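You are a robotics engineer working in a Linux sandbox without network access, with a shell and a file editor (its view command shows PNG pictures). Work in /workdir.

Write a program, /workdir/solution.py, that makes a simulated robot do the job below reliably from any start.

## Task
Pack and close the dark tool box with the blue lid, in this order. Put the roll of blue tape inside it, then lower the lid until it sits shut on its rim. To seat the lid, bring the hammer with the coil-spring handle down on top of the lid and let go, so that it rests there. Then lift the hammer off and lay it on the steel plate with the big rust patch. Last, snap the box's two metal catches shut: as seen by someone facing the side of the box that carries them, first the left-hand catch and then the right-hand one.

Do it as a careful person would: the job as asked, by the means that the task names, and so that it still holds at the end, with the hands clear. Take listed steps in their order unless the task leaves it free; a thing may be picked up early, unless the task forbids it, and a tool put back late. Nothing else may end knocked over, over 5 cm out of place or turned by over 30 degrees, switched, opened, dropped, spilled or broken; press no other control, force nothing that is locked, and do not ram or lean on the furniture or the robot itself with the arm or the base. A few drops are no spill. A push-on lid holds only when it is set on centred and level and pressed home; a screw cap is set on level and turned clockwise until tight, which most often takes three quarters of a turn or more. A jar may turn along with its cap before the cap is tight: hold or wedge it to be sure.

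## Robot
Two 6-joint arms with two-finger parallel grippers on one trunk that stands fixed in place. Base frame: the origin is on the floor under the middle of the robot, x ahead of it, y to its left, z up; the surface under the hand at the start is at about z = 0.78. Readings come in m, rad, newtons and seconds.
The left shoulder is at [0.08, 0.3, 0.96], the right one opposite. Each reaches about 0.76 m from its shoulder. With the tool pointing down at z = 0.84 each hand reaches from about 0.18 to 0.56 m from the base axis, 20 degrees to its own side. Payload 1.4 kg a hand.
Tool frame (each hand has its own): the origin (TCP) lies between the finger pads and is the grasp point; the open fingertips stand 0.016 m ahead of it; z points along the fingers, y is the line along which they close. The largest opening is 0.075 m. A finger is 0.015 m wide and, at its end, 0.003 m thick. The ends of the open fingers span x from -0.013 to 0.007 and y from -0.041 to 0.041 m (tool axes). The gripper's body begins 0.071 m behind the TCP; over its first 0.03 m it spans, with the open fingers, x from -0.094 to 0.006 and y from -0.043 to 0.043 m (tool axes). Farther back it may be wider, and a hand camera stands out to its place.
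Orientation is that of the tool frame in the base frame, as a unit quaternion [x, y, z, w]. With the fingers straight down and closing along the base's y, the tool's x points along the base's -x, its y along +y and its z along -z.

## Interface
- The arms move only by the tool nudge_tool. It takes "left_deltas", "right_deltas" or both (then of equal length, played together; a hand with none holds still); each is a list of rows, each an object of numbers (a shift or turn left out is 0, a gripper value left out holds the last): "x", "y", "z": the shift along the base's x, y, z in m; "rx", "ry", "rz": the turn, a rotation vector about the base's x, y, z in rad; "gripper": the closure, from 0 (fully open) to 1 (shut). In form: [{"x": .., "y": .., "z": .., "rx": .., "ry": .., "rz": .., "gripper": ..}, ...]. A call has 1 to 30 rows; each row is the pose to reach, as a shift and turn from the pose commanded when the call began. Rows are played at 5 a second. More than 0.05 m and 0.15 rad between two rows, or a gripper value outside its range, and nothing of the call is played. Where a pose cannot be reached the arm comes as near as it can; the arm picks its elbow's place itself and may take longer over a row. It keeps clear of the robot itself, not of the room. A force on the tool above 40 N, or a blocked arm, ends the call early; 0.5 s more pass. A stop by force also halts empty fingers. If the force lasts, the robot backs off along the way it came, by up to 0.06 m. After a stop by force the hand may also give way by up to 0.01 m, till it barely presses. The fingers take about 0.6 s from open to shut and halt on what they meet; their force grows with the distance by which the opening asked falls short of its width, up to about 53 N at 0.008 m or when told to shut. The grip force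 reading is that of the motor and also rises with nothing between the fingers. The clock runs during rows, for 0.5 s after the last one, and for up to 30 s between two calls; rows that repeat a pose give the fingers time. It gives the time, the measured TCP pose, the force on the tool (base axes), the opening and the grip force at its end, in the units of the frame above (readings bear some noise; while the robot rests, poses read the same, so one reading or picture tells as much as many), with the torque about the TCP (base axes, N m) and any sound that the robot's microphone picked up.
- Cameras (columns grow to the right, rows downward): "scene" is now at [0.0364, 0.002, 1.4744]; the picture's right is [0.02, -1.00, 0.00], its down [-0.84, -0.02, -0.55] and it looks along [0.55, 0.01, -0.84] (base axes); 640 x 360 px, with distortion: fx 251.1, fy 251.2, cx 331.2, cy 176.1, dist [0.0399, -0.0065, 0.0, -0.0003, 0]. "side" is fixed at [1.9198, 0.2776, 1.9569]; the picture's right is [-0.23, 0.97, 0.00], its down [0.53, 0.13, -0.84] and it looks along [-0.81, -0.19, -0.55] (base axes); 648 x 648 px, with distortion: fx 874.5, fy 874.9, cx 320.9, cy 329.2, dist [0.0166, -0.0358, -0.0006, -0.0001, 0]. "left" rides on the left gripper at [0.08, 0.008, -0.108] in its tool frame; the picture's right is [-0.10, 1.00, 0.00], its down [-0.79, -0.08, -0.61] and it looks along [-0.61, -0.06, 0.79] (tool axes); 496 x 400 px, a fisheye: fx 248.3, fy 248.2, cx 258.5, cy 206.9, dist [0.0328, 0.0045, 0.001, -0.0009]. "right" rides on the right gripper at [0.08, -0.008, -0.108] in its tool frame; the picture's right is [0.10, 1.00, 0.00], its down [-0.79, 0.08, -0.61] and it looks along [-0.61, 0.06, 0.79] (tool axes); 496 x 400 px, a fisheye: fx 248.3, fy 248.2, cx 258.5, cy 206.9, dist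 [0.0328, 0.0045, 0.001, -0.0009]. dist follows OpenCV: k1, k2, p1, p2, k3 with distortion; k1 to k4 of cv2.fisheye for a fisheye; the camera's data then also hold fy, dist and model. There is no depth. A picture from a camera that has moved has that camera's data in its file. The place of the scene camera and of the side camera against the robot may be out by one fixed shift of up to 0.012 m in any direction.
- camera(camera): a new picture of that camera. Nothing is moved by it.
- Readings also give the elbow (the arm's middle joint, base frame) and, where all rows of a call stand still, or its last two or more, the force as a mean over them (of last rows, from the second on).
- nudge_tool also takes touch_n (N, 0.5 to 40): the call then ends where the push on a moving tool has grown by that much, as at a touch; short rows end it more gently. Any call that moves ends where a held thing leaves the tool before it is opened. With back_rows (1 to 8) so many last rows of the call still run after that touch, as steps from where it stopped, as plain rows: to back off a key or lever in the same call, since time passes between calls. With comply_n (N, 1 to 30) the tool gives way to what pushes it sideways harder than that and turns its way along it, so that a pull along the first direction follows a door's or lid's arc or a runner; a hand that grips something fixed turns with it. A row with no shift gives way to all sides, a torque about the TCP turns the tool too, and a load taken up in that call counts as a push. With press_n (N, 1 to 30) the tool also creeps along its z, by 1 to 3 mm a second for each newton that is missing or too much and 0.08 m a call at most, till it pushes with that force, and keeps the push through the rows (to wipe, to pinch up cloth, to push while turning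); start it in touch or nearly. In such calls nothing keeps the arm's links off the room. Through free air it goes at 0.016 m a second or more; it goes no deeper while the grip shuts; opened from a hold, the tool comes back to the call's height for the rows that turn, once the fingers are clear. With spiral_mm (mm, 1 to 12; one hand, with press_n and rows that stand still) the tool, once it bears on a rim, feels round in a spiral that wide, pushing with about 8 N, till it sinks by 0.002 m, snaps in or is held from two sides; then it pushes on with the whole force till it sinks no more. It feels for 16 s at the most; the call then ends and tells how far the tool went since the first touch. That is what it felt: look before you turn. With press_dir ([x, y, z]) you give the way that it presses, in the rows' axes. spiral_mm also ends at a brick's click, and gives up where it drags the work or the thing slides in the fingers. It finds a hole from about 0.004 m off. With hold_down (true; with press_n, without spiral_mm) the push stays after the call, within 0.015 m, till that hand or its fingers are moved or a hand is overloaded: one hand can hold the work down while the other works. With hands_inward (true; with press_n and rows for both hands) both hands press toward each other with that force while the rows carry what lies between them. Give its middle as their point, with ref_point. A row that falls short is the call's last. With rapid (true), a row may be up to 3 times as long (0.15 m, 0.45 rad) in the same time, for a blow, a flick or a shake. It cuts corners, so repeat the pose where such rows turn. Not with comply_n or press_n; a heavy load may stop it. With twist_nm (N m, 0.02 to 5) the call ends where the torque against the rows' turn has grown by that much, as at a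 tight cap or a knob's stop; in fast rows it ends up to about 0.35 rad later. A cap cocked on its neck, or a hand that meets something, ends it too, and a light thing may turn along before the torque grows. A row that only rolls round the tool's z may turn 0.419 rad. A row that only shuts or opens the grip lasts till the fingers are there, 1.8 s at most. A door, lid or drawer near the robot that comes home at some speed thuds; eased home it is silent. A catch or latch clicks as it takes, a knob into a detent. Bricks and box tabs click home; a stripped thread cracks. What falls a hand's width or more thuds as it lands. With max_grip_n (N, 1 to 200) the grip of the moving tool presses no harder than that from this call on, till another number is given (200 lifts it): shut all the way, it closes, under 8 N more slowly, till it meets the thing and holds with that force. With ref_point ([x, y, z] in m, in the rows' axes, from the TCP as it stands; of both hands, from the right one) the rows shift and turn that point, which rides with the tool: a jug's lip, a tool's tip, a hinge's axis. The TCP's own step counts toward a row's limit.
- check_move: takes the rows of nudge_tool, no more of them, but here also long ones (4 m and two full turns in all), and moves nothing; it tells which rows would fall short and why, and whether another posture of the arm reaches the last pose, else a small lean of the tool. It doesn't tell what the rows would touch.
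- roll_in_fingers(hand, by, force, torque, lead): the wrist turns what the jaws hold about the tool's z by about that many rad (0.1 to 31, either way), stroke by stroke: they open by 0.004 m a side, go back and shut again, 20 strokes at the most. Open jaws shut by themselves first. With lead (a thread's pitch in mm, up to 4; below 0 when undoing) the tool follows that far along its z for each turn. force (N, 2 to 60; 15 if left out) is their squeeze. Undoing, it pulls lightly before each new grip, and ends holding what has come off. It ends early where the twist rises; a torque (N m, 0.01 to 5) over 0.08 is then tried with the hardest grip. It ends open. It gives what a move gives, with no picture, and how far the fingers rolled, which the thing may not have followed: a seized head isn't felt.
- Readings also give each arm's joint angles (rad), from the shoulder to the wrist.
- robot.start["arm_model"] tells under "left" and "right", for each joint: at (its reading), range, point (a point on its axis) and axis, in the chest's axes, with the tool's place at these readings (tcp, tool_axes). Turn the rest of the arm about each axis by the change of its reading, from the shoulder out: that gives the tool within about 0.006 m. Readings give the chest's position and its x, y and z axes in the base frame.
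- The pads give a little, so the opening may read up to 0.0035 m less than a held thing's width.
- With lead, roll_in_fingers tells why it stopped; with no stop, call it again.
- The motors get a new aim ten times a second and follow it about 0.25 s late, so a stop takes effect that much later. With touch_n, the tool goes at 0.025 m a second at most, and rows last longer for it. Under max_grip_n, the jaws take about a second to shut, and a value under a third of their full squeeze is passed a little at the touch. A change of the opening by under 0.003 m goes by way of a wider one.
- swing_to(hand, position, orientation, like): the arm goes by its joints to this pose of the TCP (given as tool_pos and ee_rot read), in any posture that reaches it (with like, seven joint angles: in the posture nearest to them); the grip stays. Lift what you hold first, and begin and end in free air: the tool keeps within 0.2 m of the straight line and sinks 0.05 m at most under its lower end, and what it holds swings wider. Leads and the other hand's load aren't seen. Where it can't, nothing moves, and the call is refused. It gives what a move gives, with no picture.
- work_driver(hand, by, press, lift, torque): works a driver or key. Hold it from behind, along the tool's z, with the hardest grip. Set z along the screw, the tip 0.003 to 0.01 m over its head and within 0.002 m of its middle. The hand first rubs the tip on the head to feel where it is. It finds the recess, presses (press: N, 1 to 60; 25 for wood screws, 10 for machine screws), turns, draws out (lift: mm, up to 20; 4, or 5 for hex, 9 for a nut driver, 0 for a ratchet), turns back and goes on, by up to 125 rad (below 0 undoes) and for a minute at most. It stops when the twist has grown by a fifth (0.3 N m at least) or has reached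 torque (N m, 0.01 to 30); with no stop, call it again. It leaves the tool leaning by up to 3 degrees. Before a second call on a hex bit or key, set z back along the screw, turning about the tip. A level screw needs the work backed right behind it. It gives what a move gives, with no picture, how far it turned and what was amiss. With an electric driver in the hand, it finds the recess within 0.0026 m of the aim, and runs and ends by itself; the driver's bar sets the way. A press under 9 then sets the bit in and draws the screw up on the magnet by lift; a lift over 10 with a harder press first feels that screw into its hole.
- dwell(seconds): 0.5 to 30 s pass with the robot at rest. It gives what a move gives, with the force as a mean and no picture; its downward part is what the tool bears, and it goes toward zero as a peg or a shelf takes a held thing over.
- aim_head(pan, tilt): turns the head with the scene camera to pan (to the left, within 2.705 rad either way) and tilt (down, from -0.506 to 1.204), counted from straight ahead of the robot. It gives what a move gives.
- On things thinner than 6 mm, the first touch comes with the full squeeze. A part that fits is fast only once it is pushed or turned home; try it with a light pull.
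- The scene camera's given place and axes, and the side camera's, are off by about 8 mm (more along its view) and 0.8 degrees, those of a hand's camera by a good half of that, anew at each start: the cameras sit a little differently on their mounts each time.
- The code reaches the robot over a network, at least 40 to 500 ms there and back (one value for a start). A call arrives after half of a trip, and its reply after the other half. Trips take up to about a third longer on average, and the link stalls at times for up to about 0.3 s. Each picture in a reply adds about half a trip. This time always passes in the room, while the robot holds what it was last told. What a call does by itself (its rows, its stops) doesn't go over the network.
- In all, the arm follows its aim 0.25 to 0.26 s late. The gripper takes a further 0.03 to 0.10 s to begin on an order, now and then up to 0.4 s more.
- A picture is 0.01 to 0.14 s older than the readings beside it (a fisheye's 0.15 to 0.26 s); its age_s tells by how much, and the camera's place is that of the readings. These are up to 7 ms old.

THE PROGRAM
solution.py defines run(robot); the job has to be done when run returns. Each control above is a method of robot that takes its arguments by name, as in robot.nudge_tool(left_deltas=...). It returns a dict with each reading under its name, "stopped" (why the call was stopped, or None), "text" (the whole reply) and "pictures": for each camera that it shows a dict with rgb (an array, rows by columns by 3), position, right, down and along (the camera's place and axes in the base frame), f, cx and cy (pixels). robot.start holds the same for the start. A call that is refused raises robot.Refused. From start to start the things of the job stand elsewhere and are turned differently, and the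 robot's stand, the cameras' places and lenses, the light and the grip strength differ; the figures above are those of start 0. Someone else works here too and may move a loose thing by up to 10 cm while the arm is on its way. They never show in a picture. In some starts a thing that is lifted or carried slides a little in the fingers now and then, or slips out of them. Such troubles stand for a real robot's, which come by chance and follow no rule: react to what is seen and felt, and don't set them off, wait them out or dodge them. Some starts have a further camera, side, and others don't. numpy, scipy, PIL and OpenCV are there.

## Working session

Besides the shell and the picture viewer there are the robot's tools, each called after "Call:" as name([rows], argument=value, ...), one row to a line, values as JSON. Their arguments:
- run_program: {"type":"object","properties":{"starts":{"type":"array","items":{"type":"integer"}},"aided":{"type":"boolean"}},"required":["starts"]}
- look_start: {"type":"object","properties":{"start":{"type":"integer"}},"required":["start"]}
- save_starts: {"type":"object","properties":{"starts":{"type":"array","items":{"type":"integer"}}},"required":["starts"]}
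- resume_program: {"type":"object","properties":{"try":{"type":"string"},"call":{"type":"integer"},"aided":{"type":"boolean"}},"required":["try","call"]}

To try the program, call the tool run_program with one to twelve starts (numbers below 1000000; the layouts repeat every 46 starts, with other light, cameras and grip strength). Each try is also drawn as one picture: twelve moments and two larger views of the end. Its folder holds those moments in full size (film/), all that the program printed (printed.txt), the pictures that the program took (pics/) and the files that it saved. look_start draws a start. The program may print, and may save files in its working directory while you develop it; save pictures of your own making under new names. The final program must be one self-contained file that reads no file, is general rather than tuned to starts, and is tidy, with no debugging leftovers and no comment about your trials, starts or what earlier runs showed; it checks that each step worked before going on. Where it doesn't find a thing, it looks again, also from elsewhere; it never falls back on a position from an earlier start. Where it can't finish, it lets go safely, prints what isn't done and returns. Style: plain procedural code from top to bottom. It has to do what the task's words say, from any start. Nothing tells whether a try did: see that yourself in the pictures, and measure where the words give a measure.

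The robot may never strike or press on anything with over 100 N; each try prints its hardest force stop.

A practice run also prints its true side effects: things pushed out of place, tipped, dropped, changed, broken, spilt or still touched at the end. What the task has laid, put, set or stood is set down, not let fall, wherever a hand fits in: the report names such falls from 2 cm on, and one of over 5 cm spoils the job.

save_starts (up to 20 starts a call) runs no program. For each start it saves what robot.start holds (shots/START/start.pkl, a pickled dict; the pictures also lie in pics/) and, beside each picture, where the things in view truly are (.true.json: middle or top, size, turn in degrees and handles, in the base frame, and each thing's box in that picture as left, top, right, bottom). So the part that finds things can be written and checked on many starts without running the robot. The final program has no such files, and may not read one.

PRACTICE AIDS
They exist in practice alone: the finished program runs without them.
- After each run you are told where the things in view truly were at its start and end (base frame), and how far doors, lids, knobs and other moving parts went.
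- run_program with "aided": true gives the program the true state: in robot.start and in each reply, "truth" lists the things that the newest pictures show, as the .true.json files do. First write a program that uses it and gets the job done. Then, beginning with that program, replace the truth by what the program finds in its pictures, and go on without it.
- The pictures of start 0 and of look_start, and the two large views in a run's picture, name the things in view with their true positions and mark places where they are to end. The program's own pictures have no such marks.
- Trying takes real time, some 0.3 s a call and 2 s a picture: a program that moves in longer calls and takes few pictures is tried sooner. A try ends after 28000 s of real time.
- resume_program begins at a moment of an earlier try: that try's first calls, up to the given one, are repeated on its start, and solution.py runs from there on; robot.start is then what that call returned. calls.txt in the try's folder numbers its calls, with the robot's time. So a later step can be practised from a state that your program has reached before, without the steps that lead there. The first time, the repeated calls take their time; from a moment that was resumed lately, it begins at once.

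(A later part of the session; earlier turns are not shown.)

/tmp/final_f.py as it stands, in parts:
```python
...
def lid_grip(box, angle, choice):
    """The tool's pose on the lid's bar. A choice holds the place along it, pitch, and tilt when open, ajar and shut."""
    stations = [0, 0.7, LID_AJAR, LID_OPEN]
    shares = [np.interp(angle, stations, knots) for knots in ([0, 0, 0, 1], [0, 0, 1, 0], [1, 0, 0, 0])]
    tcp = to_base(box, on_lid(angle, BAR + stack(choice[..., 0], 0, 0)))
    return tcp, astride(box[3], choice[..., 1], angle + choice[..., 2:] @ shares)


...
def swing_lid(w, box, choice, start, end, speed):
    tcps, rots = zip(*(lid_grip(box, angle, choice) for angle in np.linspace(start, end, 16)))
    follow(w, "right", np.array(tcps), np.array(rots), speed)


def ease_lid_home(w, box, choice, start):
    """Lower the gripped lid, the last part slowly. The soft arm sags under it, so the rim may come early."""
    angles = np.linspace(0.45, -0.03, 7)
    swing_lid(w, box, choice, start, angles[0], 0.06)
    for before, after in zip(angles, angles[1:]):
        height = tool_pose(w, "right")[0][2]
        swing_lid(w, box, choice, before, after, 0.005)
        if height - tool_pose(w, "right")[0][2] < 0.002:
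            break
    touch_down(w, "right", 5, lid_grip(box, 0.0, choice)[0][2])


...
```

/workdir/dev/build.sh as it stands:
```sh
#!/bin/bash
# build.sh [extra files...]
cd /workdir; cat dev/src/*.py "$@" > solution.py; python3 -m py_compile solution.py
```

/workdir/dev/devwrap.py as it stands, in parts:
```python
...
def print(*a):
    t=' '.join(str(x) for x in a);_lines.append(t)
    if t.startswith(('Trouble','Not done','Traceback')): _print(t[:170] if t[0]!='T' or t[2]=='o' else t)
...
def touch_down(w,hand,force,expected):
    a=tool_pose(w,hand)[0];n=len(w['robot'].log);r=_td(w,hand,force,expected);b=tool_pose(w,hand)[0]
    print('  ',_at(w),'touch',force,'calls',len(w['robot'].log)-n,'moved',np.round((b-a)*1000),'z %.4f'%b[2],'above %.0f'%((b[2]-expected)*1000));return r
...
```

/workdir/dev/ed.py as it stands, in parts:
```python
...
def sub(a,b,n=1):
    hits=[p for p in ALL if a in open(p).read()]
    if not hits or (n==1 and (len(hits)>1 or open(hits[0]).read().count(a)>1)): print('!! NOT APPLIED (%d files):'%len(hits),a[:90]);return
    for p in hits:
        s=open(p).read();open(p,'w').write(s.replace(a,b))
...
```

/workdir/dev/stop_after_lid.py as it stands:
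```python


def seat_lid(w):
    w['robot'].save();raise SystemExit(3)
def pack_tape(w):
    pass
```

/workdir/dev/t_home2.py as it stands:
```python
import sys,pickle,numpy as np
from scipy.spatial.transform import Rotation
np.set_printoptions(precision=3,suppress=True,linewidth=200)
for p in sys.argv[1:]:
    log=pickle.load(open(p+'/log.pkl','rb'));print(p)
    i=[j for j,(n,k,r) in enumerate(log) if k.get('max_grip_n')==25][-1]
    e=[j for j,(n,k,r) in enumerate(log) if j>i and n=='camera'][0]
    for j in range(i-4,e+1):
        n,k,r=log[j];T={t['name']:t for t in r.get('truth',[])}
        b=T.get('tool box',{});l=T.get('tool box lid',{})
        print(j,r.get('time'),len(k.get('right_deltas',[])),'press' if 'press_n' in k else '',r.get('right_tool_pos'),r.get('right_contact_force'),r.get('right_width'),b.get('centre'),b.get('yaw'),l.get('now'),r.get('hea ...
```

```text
truly, at the start (base frame, m): masking tape middle [0.332, 0.068, 0.792], turned -134.0 degrees; tool box middle [0.57, -0.14, 0.841], turned 180.0 degrees; tool box lid middle [0.57, -0.315, 0.998], turned to 105.0 degrees (shut 0.0, open 105.0); chipping hammer middle [0.54, 0.208, 0.794], turned 71.0 degrees; rusty base plate middle [0.476, -0.362, 0.784], turned 85.0 degrees; left tool box catch middle [0.682, -0.01, 0.879], turned to 90.0 degrees (shut 0.0, open 90.0); right tool box catch middle [0.458, -0.01, 0.879], turned to 90.0 degrees (shut 0.0, open 90.0); fine grinding disc middle [0.548, 0.47, 0.789], turned 120.0 degrees; tube offcut middle [0.56, -0.57, 0.792], turned 110.0 degrees; small bolt middle [0.424, 0.55, 0.784], turned 90.0 degrees; small bolt middle [0.464, 0.55, 0.784], turned 90.0 degrees; tube offcut middle [0.645, -0.55, 0.792], turned -170.0 degrees; tube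 offcut middle [0.6, -0.635, 0.792], turned 150.0 degrees; fibre sanding disc middle [0.568, 0.631, 0.782], turned 120.0 degrees; wire brush middle [0.7, 0.5, 0.8], turned 90.0 degrees; fibre sanding disc middle [0.559, 0.641, 0.784], turned 160.0 degrees
truly, at the end (base frame, m): masking tape middle [0.561, -0.156, 0.796], turned 143.0 degrees; tool box middle [0.57, -0.14, 0.841], turned 180.0 degrees; tool box lid middle [0.57, -0.138, 0.947], turned to -0.0 degrees (shut 0.0, open 105.0); chipping hammer middle [0.496, -0.367, 0.8], turned -155.0 degrees; rusty base plate middle [0.476, -0.362, 0.784], turned 85.0 degrees; left tool box catch middle [0.682, -0.027, 0.901], turned to 0.0 degrees (shut 0.0, open 90.0); right tool box catch middle [0.458, -0.026, 0.901], turned to 0.1 degrees (shut 0.0, open 90.0); socket switch middle [0.324, 0.695, 0.834], turned to 10.0 degrees (shut -10.0, open 10.0); small bolt middle [0.424, 0.55, 0.784], turned 90.0 degrees; vice jaw middle [0.248, -0.81, 0.85], slid to -0.0 (shut 0.0, open 0.08); small bolt middle [0.464, 0.55, 0.784], turned 90.0 degrees; vice screw bar middle [0.173, -0.81, 0.826], turned to -0.0 degrees (shut 0.0, open 200.0); tube offcut middle [0.56, -0.57, 0.792], turned 110.0 degrees; fine grinding disc middle [0.548, 0.47, 0.789], turned 120.0 degrees; fibre sanding disc middle [0.559, 0.641, 0.784], turned 160.0 degrees; fibre sanding disc middle [0.568, 0.631, 0.782], turned 120.0 degrees
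truly, parts that move: tool box lid turns from 0 (shut) to 105 (open) degrees: 105 at the start, -0 to 105 on the way, -0 at the end; left tool box catch turns from 0 (shut) to 90 (open) degrees: 90 at the start, -0 to 90 on the way, 0 at the end; right tool box catch turns from 0 (shut) to 90 (open) degrees: 90 at the start, 0.1 to 90 on the way, 0.1 at the end; socket switch turns from -10 (shut) to 10 (open) degrees: 10 at the start, 10 to 10 on the way, 10 at the end; vice jaw slides from 0 (shut) to 80 (open) mm: -0 at the start, -0 to -0 on the way, -0 at the end; vice screw bar turns from 0 (shut) to 200 (open) degrees: -0 at the start, -0 to -0 on the way, -0 at the end; spindle lock button slides from 0 (shut) to 4 (open) mm: -0 at the start, -0 to -0 on the way, -0 at the end; grinder switch slides from 0 (shut) to 10 (open) mm: -0 at the start, -0 to -0 on the way, -0 at the end
Done: find the tool box
Done: put the tape in the box
Done: shut the lid
Done: rest the hammer on the lid
Done: lay the hammer on the plate
Done: get at the catches
Done: snap the left catch
Done: snap the right catch
Done: draw the hands clear

start 282943: the program ran to its end; ended at 632 s after 194 calls; force stops 0; side effects: none; picture: runs/040_start282943/film.png
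truly, at the start (base frame, m): masking tape middle [0.358, 0.05, 0.792], turned -156.0 degrees; tool box middle [0.668, -0.12, 0.841], turned 180.0 degrees; tool box lid middle [0.668, -0.295, 0.998], turned to 105.0 degrees (shut 0.0, open 105.0); chipping hammer middle [0.617, 0.154, 0.794], turned -94.0 degrees; rusty base plate middle [0.507, -0.477, 0.784], turned 68.0 degrees; left tool box catch middle [0.78, 0.01, 0.879], turned to 90.0 degrees (shut 0.0, open 90.0); right tool box catch middle [0.556, 0.01, 0.879], turned to 90.0 degrees (shut 0.0, open 90.0); fine grinding disc middle [0.548, 0.42, 0.789], turned 120.0 degrees; small bolt middle [0.424, 0.5, 0.784], turned 90.0 degrees; small bolt middle [0.464, 0.5, 0.784], turned 90.0 degrees; fibre sanding disc middle [0.568, 0.581, 0.782], turned 120.0 degrees; fibre sanding disc middle [0.559, 0.591, 0.784], turned 160.0 degrees; wire brush middle [0.7, 0.45, 0.8], turned 90.0 degrees; fibre sanding disc middle [0.588, 0.634, 0.781], turned 90.0 degrees; tube offcut middle [0.56, -0.62, 0.792], turned 110.0 degrees; flat file middle [0.78, 0.458, 0.789], turned 90.0 degrees
truly, at the end (base frame, m): masking tape middle [0.64, -0.137, 0.796], turned 171.0 degrees; tool box middle [0.659, -0.124, 0.841], turned 179.0 degrees; tool box lid middle [0.659, -0.122, 0.947], turned to -0.0 degrees (shut 0.0, open 105.0); chipping hammer middle [0.484, -0.5, 0.8], turned 80.0 degrees; rusty base plate middle [0.507, -0.477, 0.784], turned 68.0 degrees; left tool box catch middle [0.773, -0.012, 0.901], turned to 0.0 degrees (shut 0.0, open 90.0); right tool box catch middle [0.549, -0.008, 0.901], turned to 0.0 degrees (shut 0.0, open 90.0); socket switch middle [0.324, 0.645, 0.834], turned to 10.0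 degrees (shut -10.0, open 10.0); grinder plug middle [0.325, 0.73, 0.842], turned 90.0 degrees; small bolt middle [0.424, 0.5, 0.784], turned 90.0 degrees; small bolt middle [0.464, 0.5, 0.784], turned 90.0 degrees; vice jaw middle [0.248, -0.86, 0.85], slid to -0.0 (shut 0.0, open 0.08); vice screw bar middle [0.173, -0.86, 0.826], turned to -0.0 degrees (shut 0.0, open 200.0); fine grinding disc middle [0.548, 0.42, 0.789], turned 120.0 degrees; fibre sanding disc middle [0.559, 0.591, 0.784], turned 160.0 degrees; fibre sanding disc middle [0.568, 0.581, 0.782], turned 120.0 degrees
truly, parts that move: tool box lid turns from 0 (shut) to 105 (open) degrees: 105 at the start, -0 to 105 on the way, -0 at the end; left tool box catch turns from 0 (shut) to 90 (open) degrees: 90 at the start, 0 to 90 on the way, 0 at the end; right tool box catch turns from 0 (shut) to 90 (open) degrees: 90 at the start, -0 to 90 on the way, 0 at the end; vice jaw slides from 0 (shut) to 80 (open) mm: -0 at the start, -0 to -0 on the way, -0 at the end; vice screw bar turns from 0 (shut) to 200 (open) degrees: -0 at the start, -0 to -0 on the way, -0 at the end; socket switch turns from -10 (shut) to 10 (open) degrees: 10 at the start, 10 to 10 on the way, 10 at the end; spindle lock button slides from 0 (shut) to 4 (open) mm: -0 at the start, -0 to -0 on the way, -0 at the end; grinder switch slides from 0 (shut) to 10 (open) mm: -0 at the start, -0 to -0 on the way, -0 at the end
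Done: find the tool box
Done: put the tape in the box
Done: shut the lid
Trouble, trying to rest the hammer on the lid: the hammer isn't where it was
Done: rest the hammer on the lid
Done: lay the hammer on the plate
Done: get at the catches
Done: snap the left catch
Done: snap the right catch
Done: draw the hands clear

start 776236: the program ran to its end; ended at 406 s after 155 calls; force stops 0; side effects: none; picture: runs/040_start776236/film.png
truly, at the start (base frame, m): masking tape middle [0.249, 0.039, 0.792], turned -7.0 degrees; tool box middle [0.528, -0.07, 0.841], turned 180.0 degrees; tool box lid middle [0.528, -0.245, 0.998], turned to 105.0 degrees (shut 0.0, open 105.0); chipping hammer middle [0.487, 0.225, 0.794], turned -85.0 degrees; rusty base plate middle [0.528, -0.285, 0.784], turned -69.0 degrees; left tool box catch middle [0.64, 0.06, 0.879], turned to 90.0 degrees (shut 0.0, open 90.0); right tool box catch middle [0.416, 0.06, 0.879], turned to 90.0 degrees (shut 0.0, open 90.0); fine grinding disc middle [0.448, 0.47, 0.789], turned 120.0 degrees; tube offcut middle [0.46, -0.57, 0.792], turned 110.0 degrees; tube offcut middle [0.545, -0.55, 0.792], turned -170.0 degrees; small bolt middle [0.364, 0.55, 0.784], turned 90.0 degrees; tube offcut middle [0.5, -0.635, 0.792], turned 150.0 degrees; small bolt middle [0.324, 0.55, 0.784], turned 90.0 degrees; wire brush middle [0.6, 0.5, 0.8], turned 90.0 degrees; fibre sanding disc middle [0.468, 0.631, 0.782], turned 120.0 degrees; fibre sanding disc middle [0.459, 0.641, 0.784], turned 160.0 degrees
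truly, at the end (base frame, m): masking tape middle [0.499, -0.06, 0.796], turned 173.0 degrees; tool box middle [0.528, -0.071, 0.841], turned -180.0 degrees; tool box lid middle [0.528, -0.069, 0.947], turned to -0.0 degrees (shut 0.0, open 105.0); chipping hammer middle [0.553, -0.294, 0.8], turned 174.0 degrees; rusty base plate middle [0.528, -0.285, 0.784], turned -69.0 degrees; left tool box catch middle [0.639, 0.043, 0.901], turned to 0.0 degrees (shut 0.0, open 90.0); right tool box catch middle [0.415, 0.043, 0.901], turned to 0.0 degrees (shut 0.0, open 90.0); socket switch middle [0.224, 0.695, 0.834], turned to 10.0 degrees (shut -10.0, open 10.0); small bolt middle [0.324, 0.55, 0.784], turned 90.0 degrees; small bolt middle [0.364, 0.55, 0.784], turned 90.0 degrees; grinder plug middle [0.225, 0.78, 0.842], turned 90.0 degrees; fine grinding disc middle [0.448, 0.47, 0.789], turned 120.0 degrees; tube offcut middle [0.46, -0.57, 0.792], turned 110.0 degrees; vice jaw middle [0.148, -0.81, 0.85], slid to -0.0 (shut 0.0, open 0.08); fibre sanding disc middle [0.459, 0.641, 0.784], turned 160.0 degrees; fibre sanding disc middle [0.468, 0.631, 0.782], turned 120.0 degrees
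truly, parts that move: tool box lid turns from 0 (shut) to 105 (open) degrees: 105 at the start, -0 to 105 on the way, -0 at the end; left tool box catch turns from 0 (shut) to 90 (open) degrees: 90 at the start, 0 to 90 on the way, 0 at the end; right tool box catch turns from 0 (shut) to 90 (open) degrees: 90 at the start, -0 to 90 on the way, 0 at the end; socket switch turns from -10 (shut) to 10 (open) degrees: 10 at the start, 10 to 10 on the way, 10 at the end; vice jaw slides from 0 (shut) to 80 (open) mm: -0 at the start, -0 to -0 on the way, -0 at the end; spindle lock button slides from 0 (shut) to 4 (open) mm: -0 at the start, -0 to -0 on the way, -0 at the end; grinder switch slides from 0 (shut) to 10 (open) mm: -0 at the start, -0 to -0 on the way, -0 at the end; vice screw bar turns from 0 (shut) to 200 (open) degrees: -0 at the start, -0 to -0 on the way, -0 at the end
Done: find the tool box
Done: put the tape in the box
Done: shut the lid
Done: rest the hammer on the lid
Done: lay the hammer on the plate
Done: get at the catches
Done: snap the left catch
Done: snap the right catch
Done: draw the hands clear

start 721695: the program ran to its end; ended at 448 s after 154 calls; force stops 0; side effects: none; picture: runs/040_start721695/film.png
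truly, at the start (base frame, m): masking tape middle [0.263, 0.162, 0.792], turned 90.0 degrees; tool box middle [0.568, -0.046, 0.841], turned -178.0 degrees; tool box lid middle [0.576, -0.22, 0.998], turned to 105.0 degrees (shut 0.0, open 105.0); chipping hammer middle [0.42, 0.288, 0.794], turned -180.0 degrees; rusty base plate middle [0.47, -0.34, 0.784], turned 139.0 degrees; left tool box catch middle [0.674, 0.088, 0.879], turned to 90.0 degrees (shut 0.0, open 90.0); right tool box catch middle [0.451, 0.079, 0.879], turned to 90.0 degrees (shut 0.0, open 90.0); fine grinding disc middle [0.448, 0.47, 0.789], turned 120.0 degrees; small bolt middle [0.364, 0.55, 0.784], turned 90.0 degrees; small bolt middle [0.324, 0.55, 0.784], turned 90.0 degrees; wire brush middle [0.6, 0.5, 0.8], turned 90.0 degrees; tube offcut middle [0.46, -0.57, 0.792], turned 110.0 degrees; fibre sanding disc middle [0.468, 0.631, 0.782], turned 120.0 degrees; tube offcut middle [0.545, -0.55, 0.792], turned -170.0 degrees; flat file middle [0.68, 0.508, 0.789], turned 90.0 degrees; fibre sanding disc middle [0.459, 0.641, 0.784], turned 160.0 degrees
truly, at the end (base frame, m): masking tape middle [0.568, -0.027, 0.796], turned 1.0 degrees; tool box middle [0.569, -0.046, 0.841], turned -177.0 degrees; tool box lid middle [0.569, -0.044, 0.947], turned to -0.0 degrees (shut 0.0, open 105.0); chipping hammer middle [0.504, -0.35, 0.8], turned 153.0 degrees; rusty base plate middle [0.47, -0.34, 0.784], turned 139.0 degrees; left tool box catch middle [0.676, 0.073, 0.901], turned to 0.0 degrees (shut 0.0, open 90.0); right tool box catch middle [0.452, 0.063, 0.901], turned to 0.0 degrees (shut 0.0, open 90.0); socket switch middle [0.224, 0.695, 0.834], turned to 10.0 degrees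 (shut -10.0, open 10.0); small bolt middle [0.324, 0.55, 0.784], turned 90.0 degrees; small bolt middle [0.364, 0.55, 0.784], turned 90.0 degrees; grinder plug middle [0.225, 0.78, 0.842], turned 90.0 degrees; fine grinding disc middle [0.448, 0.47, 0.789], turned 120.0 degrees; vice jaw middle [0.148, -0.81, 0.85], slid to -0.0 (shut 0.0, open 0.08); tube offcut middle [0.46, -0.57, 0.792], turned 110.0 degrees; fibre sanding disc middle [0.459, 0.641, 0.784], turned 160.0 degrees; fibre sanding disc middle [0.468, 0.631, 0.782], turned 120.0 degrees
truly, parts that move: tool box lid turns from 0 (shut) to 105 (open) degrees: 105 at the start, -0 to 105 on the way, -0 at the end; left tool box catch turns from 0 (shut) to 90 (open) degrees: 90 at the start, -0 to 90 on the way, 0 at the end; right tool box catch turns from 0 (shut) to 90 (open) degrees: 90 at the start, -0 to 90 on the way, 0 at the end; socket switch turns from -10 (shut) to 10 (open) degrees: 10 at the start, 10 to 10 on the way, 10 at the end; vice jaw slides from 0 (shut) to 80 (open) mm: -0 at the start, -0 to -0 on the way, -0 at the end; vice screw bar turns from 0 (shut) to 200 (open) degrees: -0 at the start, -0 to -0 on the way, -0 at the end; spindle lock button slides from 0 (shut) to 4 (open) mm: -0 at the start, -0 to -0 on the way, -0 at the end; grinder switch slides from 0 (shut) to 10 (open) mm: -0 at the start, -0 to -0 on the way, -0 at the end
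Done: find the tool box
Done: put the tape in the box
Done: shut the lid
Done: rest the hammer on the lid
Done: lay the hammer on the plate
Done: get at the catches
Done: snap the left catch
Done: snap the right catch
Done: draw the hands clear

start 954020: the program ran to its end; ended at 479 s after 182 calls; force stops 0; side effects: none; picture: runs/040_start954020/film.png
truly, at the start (base frame, m): masking tape middle [0.256, 0.143, 0.792], turned -124.0 degrees; tool box middle [0.572, -0.07, 0.841], turned 180.0 degrees; tool box lid middle [0.572, -0.245, 0.998], turned to 105.0 degrees (shut 0.0, open 105.0); chipping hammer middle [0.493, 0.255, 0.794], turned 4.0 degrees; rusty base plate middle [0.376, -0.282, 0.784], turned 178.0 degrees; left tool box catch middle [0.684, 0.06, 0.879], turned to 90.0 degrees (shut 0.0, open 90.0); right tool box catch middle [0.46, 0.06, 0.879], turned to 90.0 degrees (shut 0.0, open 90.0); tube offcut middle [0.46, -0.57, 0.792], turned 110.0 degrees; fine grinding disc middle [0.448, 0.47, 0.789], turned 120.0 degrees; small bolt middle [0.364, 0.55, 0.784], turned 90.0 degrees; tube offcut middle [0.5, -0.635, 0.792], turned 150.0 degrees; small bolt middle [0.324, 0.55, 0.784], turned 90.0 degrees; wire brush middle [0.6, 0.5, 0.8], turned 90.0 degrees; fibre sanding disc middle [0.468, 0.631, 0.782], turned 120.0 degrees; flat file middle [0.68, 0.508, 0.789], turned 90.0 degrees; fibre sanding disc middle [0.459, 0.641, 0.784], turned 160.0 degrees
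truly, at the end (base frame, m): masking tape middle [0.571, -0.051, 0.796], turned 165.0 degrees; tool box middle [0.573, -0.07, 0.841], turned -180.0 degrees; tool box lid middle [0.573, -0.068, 0.947], turned to -0.0 degrees (shut 0.0, open 105.0); chipping hammer middle [0.405, -0.288, 0.8], turned 159.0 degrees; rusty base plate middle [0.376, -0.282, 0.784], turned 178.0 degrees; left tool box catch middle [0.684, 0.045, 0.901], turned to 0.0 degrees (shut 0.0, open 90.0); right tool box catch middle [0.46, 0.044, 0.901], turned to 0.0 degrees (shut 0.0, open 90.0); small bolt middle [0.324, 0.55, 0.784], turned 90.0 degrees; small bolt middle [0.364, 0.55, 0.784], turned 90.0 degrees; grinder plug middle [0.225, 0.78, 0.842], turned 90.0 degrees; fine grinding disc middle [0.448, 0.47, 0.789], turned 120.0 degrees; vice jaw middle [0.148, -0.81, 0.85], slid to -0.0 (shut 0.0, open 0.08); tube offcut middle [0.46, -0.57, 0.792], turned 110.0 degrees; fibre sanding disc middle [0.459, 0.641, 0.784], turned 160.0 degrees; fibre sanding disc middle [0.468, 0.631, 0.782], turned 120.0 degrees; vice screw bar middle [0.073, -0.81, 0.826], turned to -0.0 degrees (shut 0.0, open 200.0)
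truly, parts that move: tool box lid turns from 0 (shut) to 105 (open) degrees: 105 at the start, -0 to 105 on the way, -0 at the end; left tool box catch turns from 0 (shut) to 90 (open) degrees: 90 at the start, -0 to 90 on the way, 0 at the end; right tool box catch turns from 0 (shut) to 90 (open) degrees: 90 at the start, -0 to 90 on the way, 0 at the end; vice jaw slides from 0 (shut) to 80 (open) mm: -0 at the start, -0 to -0 on the way, -0 at the end; vice screw bar turns from 0 (shut) to 200 (open) degrees: -0 at the start, -0 to -0 on the way, -0 at the end; spindle lock button slides from 0 (shut) to 4 (open) mm: -0 at the start, -0 to -0 on the way, -0 at the end; socket switch turns from -10 (shut) to 10 (open) degrees: 10 at the start, 10 to 10 on the way, 10 at the end
Done: find the tool box
Done: put the tape in the box
Done: shut the lid
Done: rest the hammer on the lid
Done: lay the hammer on the plate
Done: get at the catches
Done: snap the left catch
Done: snap the right catch
Done: draw the hands clear

start 512991: the program ran to its end; ended at 388 s after 153 calls; force stops 0; side effects: none; picture: runs/040_start512991/film.png
truly, at the start (base frame, m): masking tape middle [0.313, 0.232, 0.792], turned 90.0 degrees; tool box middle [0.52, 0.063, 0.841], turned 180.0 degrees; tool box lid middle [0.52, -0.112, 0.998], turned to 105.0 degrees (shut 0.0, open 105.0); chipping hammer middle [0.47, 0.359, 0.794], turned -180.0 degrees; rusty base plate middle [0.4, -0.358, 0.784], turned 173.0 degrees; left tool box catch middle [0.632, 0.193, 0.879], turned to 90.0 degrees (shut 0.0, open 90.0); right tool box catch middle [0.408, 0.193, 0.879], turned to 90.0 degrees (shut 0.0, open 90.0); fine grinding disc middle [0.498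, 0.52, 0.789], turned 120.0 degrees; tube offcut middle [0.51, -0.52, 0.792], turned 110.0 degrees; tube offcut middle [0.595, -0.5, 0.792], turned -170.0 degrees; small bolt middle [0.414, 0.6, 0.784], turned 90.0 degrees; small bolt middle [0.374, 0.6, 0.784], turned 90.0 degrees; tube offcut middle [0.55, -0.585, 0.792], turned 150.0 degrees; wire brush middle [0.65, 0.55, 0.8], turned 90.0 degrees; fibre sanding disc middle [0.518, 0.681, 0.782], turned 120.0 degrees; fibre sanding disc middle [0.509, 0.691, 0.784], turned 160.0 degrees
truly, at the end (base frame, m): masking tape middle [0.475, 0.052, 0.796], turned 16.0 degrees; tool box middle [0.523, 0.066, 0.842], turned -179.0 degrees; tool box lid middle [0.523, 0.068, 0.947], turned to -0.0 degrees (shut 0.0, open 105.0); chipping hammer middle [0.418, -0.365, 0.8], turned 174.0 degrees; rusty base plate middle [0.4, -0.358, 0.784], turned 173.0 degrees; left tool box catch middle [0.634, 0.181, 0.901], turned to 0.0 degrees (shut 0.0, open 90.0); right tool box catch middle [0.41, 0.179, 0.901], turned to 0.1 degrees (shut 0.0, open 90.0); small bolt middle [0.374, 0.6, 0.784], turned 90.0 degrees; vice jaw middle [0.198, -0.76, 0.85], slid to -0.0 (shut 0.0, open 0.08); socket switch middle [0.274, 0.745, 0.834], turned to 10.0 degrees (shut -10.0, open 10.0); small bolt middle [0.414, 0.6, 0.784], turned 90.0 degrees; vice screw bar middle [0.123, -0.76, 0.826], turned to -0.0 degrees (shut 0.0, open 200.0); grinder plug middle [0.275, 0.83, 0.842], turned 90.0 degrees; fine grinding disc middle [0.498, 0.52, 0.789], turned 120.0 degrees; tube offcut middle [0.51, -0.52, 0.792], turned 110.0 degrees; fibre sanding disc middle [0.509, 0.691, 0.784], turned 160.0 degrees
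truly, parts that move: tool box lid turns from 0 (shut) to 105 (open) degrees: 105 at the start, -0 to 105 on the way, -0 at the end; left tool box catch turns from 0 (shut) to 90 (open) degrees: 90 at the start, -0 to 90 on the way, 0 at the end; right tool box catch turns from 0 (shut) to 90 (open) degrees: 90 at the start, 0.1 to 90 on the way, 0.1 at the end; socket switch turns from -10 (shut) to 10 (open) degrees: 10 at the start, 10 to 10 on the way, 10 at the end; vice jaw slides from 0 (shut) to 80 (open) mm: -0 at the start, -0 to -0 on the way, -0 at the end; vice screw bar turns from 0 (shut) to 200 (open) degrees: -0 at the start, -0 to -0 on the way, -0 at the end; spindle lock button slides from 0 (shut) to 4 (open) mm: -0 at the start, -0 to -0 on the way, -0 at the end
Done: find the tool box
Done: put the tape in the box
Done: shut the lid
Done: rest the hammer on the lid
Done: lay the hammer on the plate
Done: get at the catches
Done: snap the left catch
Done: snap the right catch
Done: draw the hands clear
```

```bash
cd /workdir; cat > dev/t_final.py <<'EOF'
import sys,glob,os,cv2,numpy as np
tiles=[]
for p in sys.argv[1:]:
    pics=sorted(glob.glob(p+'/pics/*.png'));idx={int(os.path.basename(f)[:3]):f for f in pics if f.endswith('scene.png')}
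    groups=[i for i in sorted(idx) if all(i+k in idx for k in range(5)) and i-1 not in idx and i>0]
    rest=cv2.imread(idx[groups[0]]) if groups else np.zeros((360,640,3),np.uint8)
    end=cv2.imread(sorted(glob.glob(p+'/film/*.png'))[-1]);end=cv2.resize(end,(640,360))
    pair=np.hstack([rest[60:330,200:440],end[60:330,200:580]])
    cv2.putText(pair,p.split('start')[1],(4,16),0,0.55,(0,255,255),2);tiles.append(pair)
rows=[np.hstack(tiles[i:i+3]) for i in range(0,len(tiles),3)]
cv2.imwrite('dev/m0.png',np.vstack(rows))
EOF
python3 dev/t_final.py runs/040_start*; ls runs/040_start282943/pics | grep png | tr '\n' ' '
```

```text
000_left.png 000_right.png 000_scene.png 000_side.png 001_left.png 002_right.png 003_scene.png 007_scene.png 010_left.png 013_scene.png 014_scene.png 019_right.png 021_right.png 036_right.png 048_right.png 049_right.png 052_scene.png 056_right.png 080_scene.png 081_scene.png 082_scene.png 085_scene.png 089_left.png 093_scene.png 094_scene.png 098_left.png 100_left.png 111_left.png 123_scene.png 124_scene.png 128_right.png 130_right.png 142_right.png 152_scene.png 153_scene.png 154_scene.png 155_scene.png 156_scene.png 159_right.png 161_right.png 174_right.png 184_scene.png 185_scene.png 186_scene.png 187_scene.png 188_scene.png 191_left.png 208_scene.png 211_left.png 
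```

View /workdir/dev/m0.png

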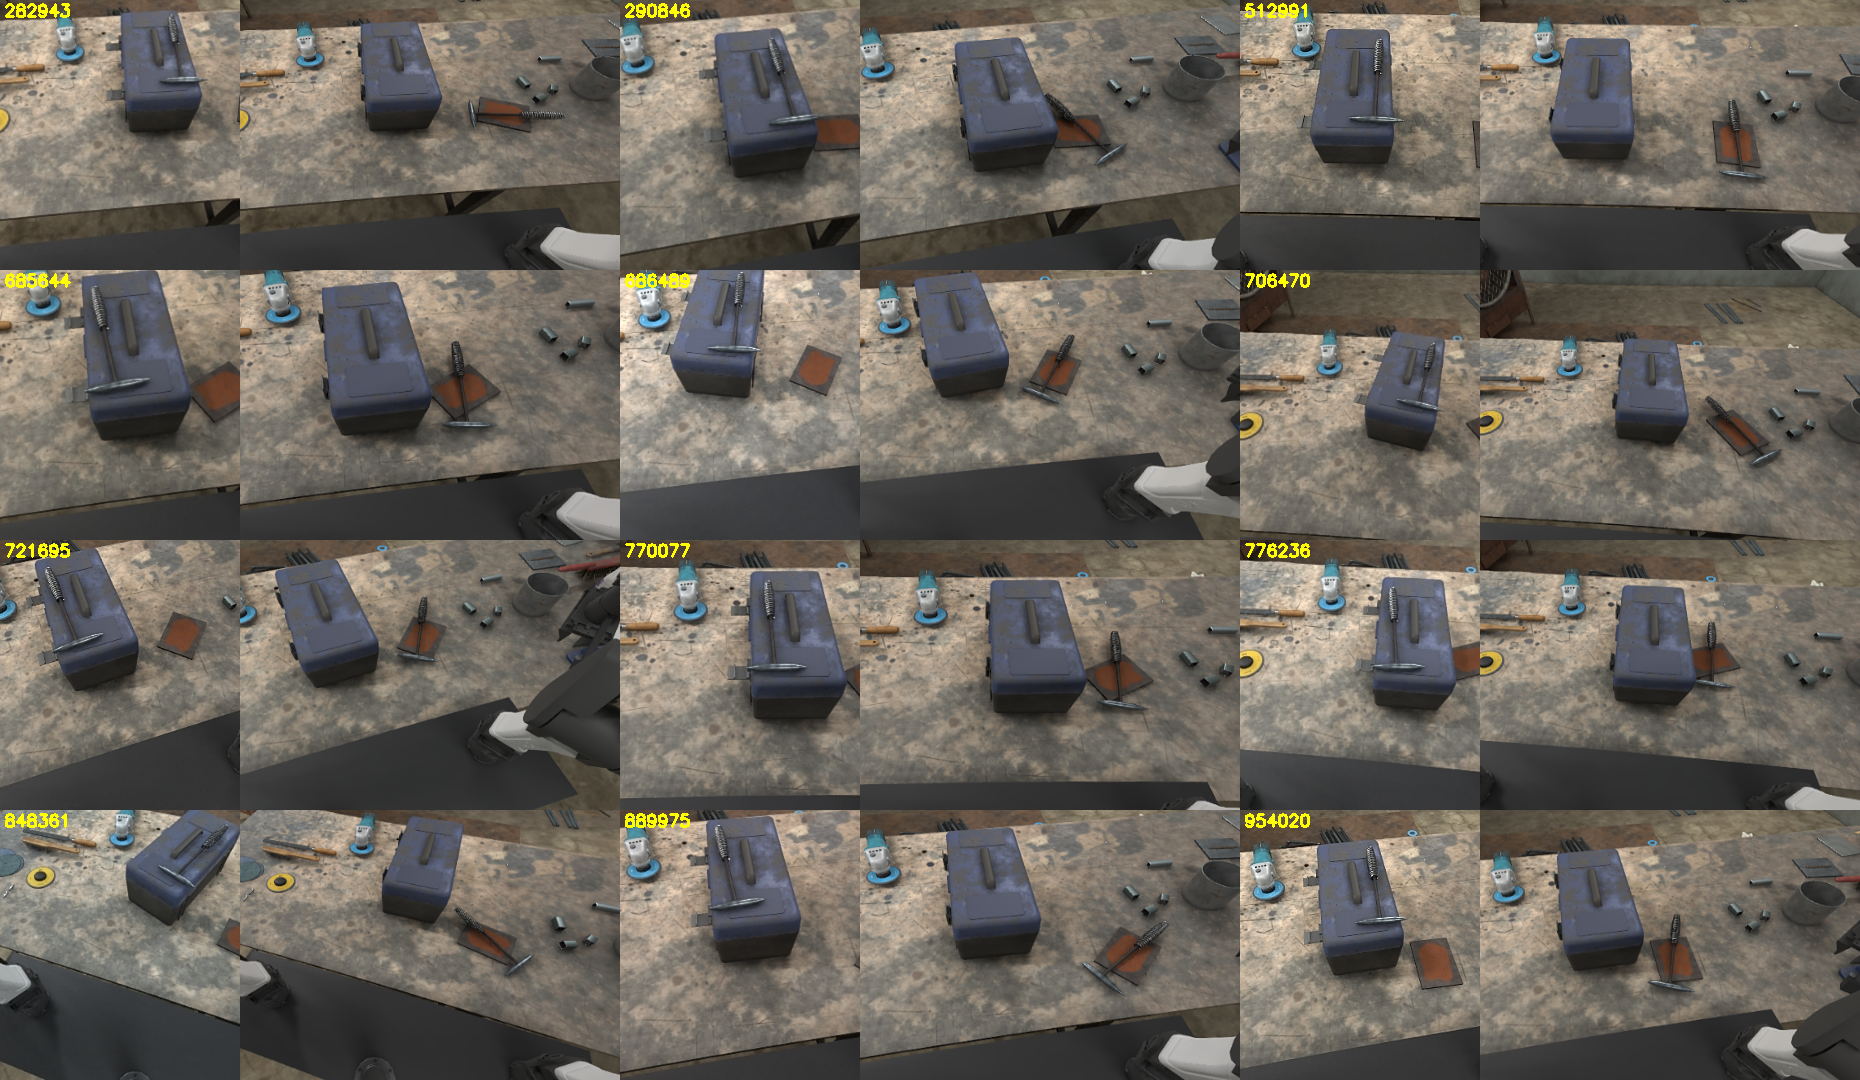

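```bash
cd /workdir; python3 - <<'EOF'
import cv2,numpy as np
p='runs/040_start282943/pics/'
a=[cv2.imread(p+n+'.png') for n in ('082_scene','085_scene','094_scene')]
b=[cv2.imread(p+n+'.png') for n in ('089_left','098_left')]
top=np.hstack([x[40:300,120:450] for x in a]);bot=np.hstack(b)[:, :top.shape[1]]
cv2.imwrite('dev/m0.png',np.vstack([top,bot]))
EOF
sed -n 50,70p runs/040_start282943/calls.txt | tr '\n' ';'
```

```text
50 138.1 s nudge_tool;51 141.8 s nudge_tool;52 145.4 s nudge_tool;53 149.2 s nudge_tool;54 151.8 s nudge_tool;55 153.8 s nudge_tool;56 155.2 s nudge_tool;57 157.7 s nudge_tool;58 159.7 s nudge_tool;59 164.1 s nudge_tool;60 164.7 s camera;61 170.2 s camera;62 176.4 s camera;63 195.7 s aim_head;64 196.3 s camera;65 228.1 s nudge_tool;66 232.5 s nudge_tool;67 233.0 s camera;68 239.1 s nudge_tool;69 240.9 s aim_head;70 241.4 s camera;
```

View /workdir/dev/m0.png

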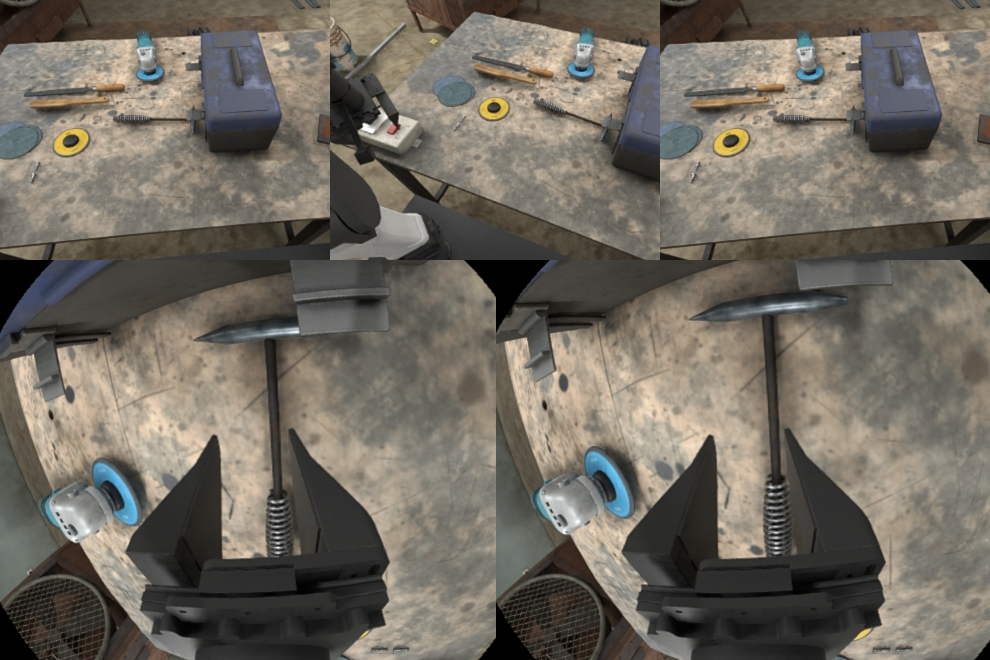

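```bash
cd /workdir; python3 - <<'EOF'
import glob
for p in sorted(glob.glob('runs/040_start*')):
    L=[l.split() for l in open(p+'/calls.txt')];t=[float(l[1]) for l in L];d=[b-a for a,b in zip(t,t[1:])]
    best=0
    for i in range(35,min(80,len(d))):
        n=0
        while i+n<len(d) and 3.05<d[i+n]<4.1 and L[i+n+1][3]=='nudge_tool': n+=1
        best=max(best,n)
    print(p.split('start')[1],'slow steps',best,end='; ')
EOF
cat > dev/early_break.py <<'EOF'


def ease_lid_home(w, box, choice, start):
    swing_lid(w, box, choice, start, 0.45, 0.06)
    swing_lid(w, box, choice, 0.45, 0.37, 0.005)
    touch_down(w, "right", 5, lid_grip(box, 0.0, choice)[0][2])
EOF
dev/build.sh dev/devwrap.py dev/stop_after_lid.py dev/early_break.py
```

```text
282943 slow steps 6; 290846 slow steps 6; 512991 slow steps 4; 685644 slow steps 6; 686489 slow steps 6; 706470 slow steps 6; 721695 slow steps 6; 770077 slow steps 6; 776236 slow steps 6; 848361 slow steps 3; 889975 slow steps 6; 954020 slow steps 6; 
```

Call:
run_program(starts=[31,44], aided=true)

```text
start 31: the program did not end by itself; ended at 59 s after 28 calls; force stops 0; side effects: none; picture: runs/041_start31/film.png
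truly, at the start (base frame, m): masking tape middle [0.263, 0.054, 0.792], turned -75.0 degrees; tool box middle [0.62, -0.008, 0.841], turned 169.0 degrees; tool box lid middle [0.585, -0.179, 0.998], turned to 105.0 degrees (shut 0.0, open 105.0); chipping hammer middle [0.536, 0.226, 0.794], turned -180.0 degrees; rusty base plate middle [0.487, -0.291, 0.784], turned -33.0 degrees; left tool box catch middle [0.755, 0.097, 0.879], turned to 90.0 degrees (shut 0.0, open 90.0); right tool box catch middle [0.536, 0.141, 0.879], turned to 90.0 degrees (shut 0.0, open 90.0); fine grinding disc middle [0.448, 0.47, 0.789], turned 120.0 degrees; small bolt middle [0.364, 0.55, 0.784], turned 90.0 degrees; small bolt middle [0.324, 0.55, 0.784], turned 90.0 degrees; tube offcut middle [0.46, -0.57, 0.792], turned 110.0 degrees; tube offcut middle [0.545, -0.55, 0.792], turned -170.0 degrees; wire brush middle [0.6, 0.5, 0.8], turned 90.0 degrees; fibre sanding disc middle [0.468, 0.631, 0.782], turned 120.0 degrees; fibre sanding disc middle [0.459, 0.641, 0.784], turned 160.0 degrees; flat file middle [0.68, 0.508, 0.789], turned 90.0 degrees
truly, at the end (base frame, m): masking tape middle [0.263, 0.054, 0.792], turned -75.0 degrees; tool box middle [0.601, -0.027, 0.841], turned 168.0 degrees; tool box lid middle [0.601, -0.026, 0.947], turned to -0.0 degrees (shut 0.0, open 105.0); chipping hammer middle [0.536, 0.226, 0.794], turned -180.0 degrees; rusty base plate middle [0.487, -0.291, 0.784], turned -33.0 degrees; left tool box catch middle [0.737, 0.077, 0.879], turned to 90.0 degrees (shut 0.0, open 90.0); right tool box catch middle [0.517, 0.122, 0.879], turned to 90.0 degrees (shut 0.0, open 90.0); small bolt middle [0.324, 0.55, 0.784], turned 90.0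 degrees; socket switch middle [0.224, 0.695, 0.834], turned to 10.0 degrees (shut -10.0, open 10.0); small bolt middle [0.364, 0.55, 0.784], turned 90.0 degrees; fine grinding disc middle [0.448, 0.47, 0.789], turned 120.0 degrees; tube offcut middle [0.46, -0.57, 0.792], turned 110.0 degrees; fibre sanding disc middle [0.459, 0.641, 0.784], turned 160.0 degrees; vice jaw middle [0.148, -0.81, 0.85], slid to -0.0 (shut 0.0, open 0.08); fibre sanding disc middle [0.468, 0.631, 0.782], turned 120.0 degrees; tube offcut middle [0.5, -0.635, 0.792], turned 150.0 degrees
truly, parts that move: tool box lid turns from 0 (shut) to 105 (open) degrees: 105 at the start, -0 to 105 on the way, -0 at the end; left tool box catch turns from 0 (shut) to 90 (open) degrees: 90 at the start, 90 to 90 on the way, 90 at the end; right tool box catch turns from 0 (shut) to 90 (open) degrees: 90 at the start, 90 to 90 on the way, 90 at the end; socket switch turns from -10 (shut) to 10 (open) degrees: 10 at the start, 10 to 10 on the way, 10 at the end; vice jaw slides from 0 (shut) to 80 (open) mm: -0 at the start, -0 to -0 on the way, -0 at the end; spindle lock button slides from 0 (shut) to 4 (open) mm: -0 at the start, -0 to -0 on the way, -0 at the end; vice screw bar turns from 0 (shut) to 200 (open) degrees: -0 at the start, -0 to -0 on the way, -0 at the end

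start 44: the program did not end by itself; ended at 53 s after 25 calls; force stops 0; side effects: none; picture: runs/041_start44/film.png
truly, at the start (base frame, m): masking tape middle [0.342, 0.1, 0.792], turned 90.0 degrees; tool box middle [0.549, -0.07, 0.841], turned 180.0 degrees; tool box lid middle [0.549, -0.245, 0.998], turned to 105.0 degrees (shut 0.0, open 105.0); chipping hammer middle [0.577, 0.201, 0.794], turned -137.0 degrees; rusty base plate middle [0.518, -0.288, 0.784], turned 33.0 degrees; left tool box catch middle [0.661, 0.06, 0.879], turned to 90.0 degrees (shut 0.0, open 90.0); right tool box catch middle [0.437, 0.06, 0.879], turned to 90.0 degrees (shut 0.0, open 90.0); small bolt middle [0.474, 0.55, 0.784], turned 90.0 degrees; fine grinding disc middle [0.598, 0.47, 0.789], turned 120.0 degrees; small bolt middle [0.514, 0.55, 0.784], turned 90.0 degrees; tube offcut middle [0.61, -0.57, 0.792], turned 110.0 degrees; tube offcut middle [0.695, -0.55, 0.792], turned -170.0 degrees; socket switch middle [0.374, 0.695, 0.834], turned to 10.0 degrees (shut -10.0, open 10.0); fibre sanding disc middle [0.618, 0.631, 0.782], turned 120.0 degrees; fibre sanding disc middle [0.609, 0.641, 0.784], turned 160.0 degrees; vice jaw middle [0.298, -0.81, 0.85], slid to -0.0 (shut 0.0, open 0.08)
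truly, at the end (base frame, m): masking tape middle [0.342, 0.1, 0.792], turned 90.0 degrees; tool box middle [0.548, -0.07, 0.841], turned 180.0 degrees; tool box lid middle [0.548, -0.068, 0.947], turned to -0.0 degrees (shut 0.0, open 105.0); chipping hammer middle [0.577, 0.201, 0.794], turned -137.0 degrees; rusty base plate middle [0.518, -0.288, 0.784], turned 33.0 degrees; left tool box catch middle [0.661, 0.059, 0.879], turned to 90.0 degrees (shut 0.0, open 90.0); right tool box catch middle [0.437, 0.06, 0.879], turned to 90.0 degrees (shut 0.0, open 90.0); socket switch middle [0.374, 0.695, 0.834], turned to 10.0 degrees (shut -10.0, open 10.0); small bolt middle [0.474, 0.55, 0.784], turned 90.0 degrees; vice jaw middle [0.298, -0.81, 0.85], slid to -0.0 (shut 0.0, open 0.08); grinder plug middle [0.375, 0.78, 0.842], turned 90.0 degrees; vice screw bar middle [0.223, -0.81, 0.826], turned to -0.0 degrees (shut 0.0, open 200.0); small bolt middle [0.514, 0.55, 0.784], turned 90.0 degrees; fine grinding disc middle [0.598, 0.47, 0.789], turned 120.0 degrees
truly, parts that move: tool box lid turns from 0 (shut) to 105 (open) degrees: 105 at the start, -0 to 105 on the way, -0 at the end; left tool box catch turns from 0 (shut) to 90 (open) degrees: 90 at the start, 90 to 90 on the way, 90 at the end; right tool box catch turns from 0 (shut) to 90 (open) degrees: 90 at the start, 90 to 90 on the way, 90 at the end; socket switch turns from -10 (shut) to 10 (open) degrees: 10 at the start, 10 to 10 on the way, 10 at the end; vice jaw slides from 0 (shut) to 80 (open) mm: -0 at the start, -0 to -0 on the way, -0 at the end; vice screw bar turns from 0 (shut) to 200 (open) degrees: -0 at the start, -0 to -0 on the way, -0 at the end
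```

```bash
cd /workdir; cp /tmp/final_f.py solution.py; python3 dev/t_home2.py runs/041* | cut -c1-150
```

```text
runs/041_start31
13 None 0  None None None [0.62, -0.008, 0.841] 169.0 105.0 
14 27.9 4  [0.4995, -0.2151, 0.9944] [0.1, -0.6, -3.9] 0.0549 [0.62, -0.008, 0.841] 169.0 105.0 
15 29.7 6  [0.5245, -0.2028, 1.007] [-5.3, -2.1, -0.6] 0.055 [0.621, -0.008, 0.841] 169.0 104.0 
16 31.9 8  [0.5393, -0.1689, 1.0333] [-0.5, -2.2, -2.3] 0.0551 [0.621, -0.007, 0.841] 169.0 85.6 
17 34.3 1  [0.5396, -0.1684, 1.037] [0.0, -1.7, -0.5] 0.0236 [0.621, -0.008, 0.841] 169.0 85.6 
18 38.7 19  [0.5665, -0.0429, 1.0378] [-6.6, -3.3, -4.6] 0.0217 [0.611, -0.014, 0.841] 167.0 26.4 
19 41.9 13  [0.5682, -0.0356, 1.0333] [-4.0, -2.8, -2.3] 0.022 [0.611, -0.014, 0.841] 167.0 22.8 
20 44.1 8 press [0.5709, -0.0295, 1.0275] [6.2, 3.7, 4.9] 0.0223 [0.611, -0.014, 0.841] 167.0 17.6 
21 45.7 5 press [0.5722, -0.0235, 1.0218] [4.9, 4.5, 3.3] 0.0223 [0.611, -0.014, 0.841] 167.0 12.8 
22 47.8 5 press [0.5662, -0.0215, 1.0017] [3.0, 3.6, 2.9] 0.0215 [0.601, -0.027, 0.841] 168.0 -0.0 thud
23 49.4 5 press [0.5662, -0.0214, 1.0013] [4.0, 3.9, 5.1] 0.0215 [0.601, -0.027, 0.841] 168.0 -0.0 
24 50.8 1  [0.5685, -0.0171, 1.0084] [2.4, 1.7, 1.4] 0.0449 [0.601, -0.027, 0.841] 168.0 -0.0 
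25 52.8 7  [0.5336, -0.0422, 1.0463] [1.7, 0.0, -2.2] 0.0449 [0.601, -0.027, 0.841] 168.0 -0.0 
26 54.2 4  [0.5358, -0.0318, 1.0961] [-5.9, -4.0, -2.1] 0.0449 [0.601, -0.027, 0.841] 168.0 -0.0 
27 58.4 18  [0.2159, -0.5171, 1.0163] [3.4, -3.4, 3.5] 0.0449 [0.601, -0.027, 0.841] 168.0 -0.0 
28 None 0  None None None [0.601, -0.027, 0.841] 168.0 -0.0 
runs/041_start44
13 None 0  None None None [0.549, -0.07, 0.841] 180.0 105.0 
14 28.4 4  [0.4925, -0.2915, 0.98] [-0.1, -1.2, -2.3] 0.0551 [0.549, -0.07, 0.841] 180.0 105.0 
15 30.1 6  [0.5067, -0.2744, 0.9835] [-4.2, -3.5, -2.6] 0.0551 [0.549, -0.07, 0.841] -180.0 104.2 
16 32.3 8  [0.51, -0.2372, 1.0123] [-1.0, -1.8, -3.8] 0.0551 [0.549, -0.07, 0.841] -180.0 83.7 
17 34.7 1  [0.512, -0.2363, 1.0201] [1.4, -2.7, -0.8] 0.0222 [0.549, -0.069, 0.841] -180.0 84.0 
18 39.3 20  [0.518, -0.107, 1.0192] [-1.9, 0.0, -2.6] 0.0218 [0.549, -0.07, 0.841] 180.0 24.5 
19 42.7 13  [0.5182, -0.0982, 1.0124] [-6.8, -2.2, -5.3] 0.0219 [0.548, -0.07, 0.841] 180.0 19.4 
20 44.8 8 press [0.5186, -0.0965, 1.0101] [5.1, 2.2, 6.1] 0.0219 [0.548, -0.07, 0.841] 180.0 17.8 
21 46.4 5 press [0.5188, -0.0952, 1.0082] [4.5, 3.4, 5.8] 0.022 [0.548, -0.07, 0.841] 180.0 16.4 
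22 47.4 1  [0.5113, -0.0963, 0.9974] [-1.4, 0.2, 1.0] 0.0451 [0.548, -0.07, 0.841] 180.0 -0.0 thud
23 49.4 7  [0.487, -0.1099, 1.0612] [-4.2, -0.4, -5.2] 0.0451 [0.548, -0.07, 0.841] 180.0 -0.0 
24 53.1 15  [0.2179, -0.521, 1.0285] [0.0, -2.3, 0.7] 0.0451 [0.548, -0.07, 0.841] 180.0 -0.0 
25 None 0  None None None [0.548, -0.07, 0.841] 180.0 -0.0 
```

```bash
cd /workdir; python3 - <<'EOF'
exec(open('dev/ed.py').read())
sub('angles = np.linspace(0.45, -0.03, 7)','angles = [0.45, 0.29, 0.21, 0.13, 0.05, -0.03]')
import random,glob
random.seed(77);used={int(p.split('start')[1]) for p in glob.glob('runs/*')}
out=[]
for L in (45,29,3,8,17,19,24,27,30,38,41,44):
    while True:
        s=random.randrange(1000,21000)*46+L
        if s not in used: out.append(s);break
print(out)
EOF
dev/build.sh; cp solution.py /tmp/final_g.py; diff /tmp/final_f.py solution.py; grep -n -i -E "open\(|pickle|truth|debug|todo|trial|imwrite|imread|start [0-9]" solution.py
```

```text
[426971, 537263, 343393, 408488, 337105, 219439, 486612, 763857, 886956, 404470, 265277, 883934]
1423c1423
<     angles = np.linspace(0.45, -0.03, 7)
---
>     angles = [0.45, 0.29, 0.21, 0.13, 0.05, -0.03]
143:        trial = rows + step * (rows[leaders] - rows + rows[RANDOM.permutation(size)] - rows[RANDOM.permutation(size)])
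144:        trial = np.clip(np.where(RANDOM.random(rows.shape) < 0.9, trial, rows), low, high)
145:        new = cost(trial)
147:        rows[better], costs[better] = trial[better], new[better]
```

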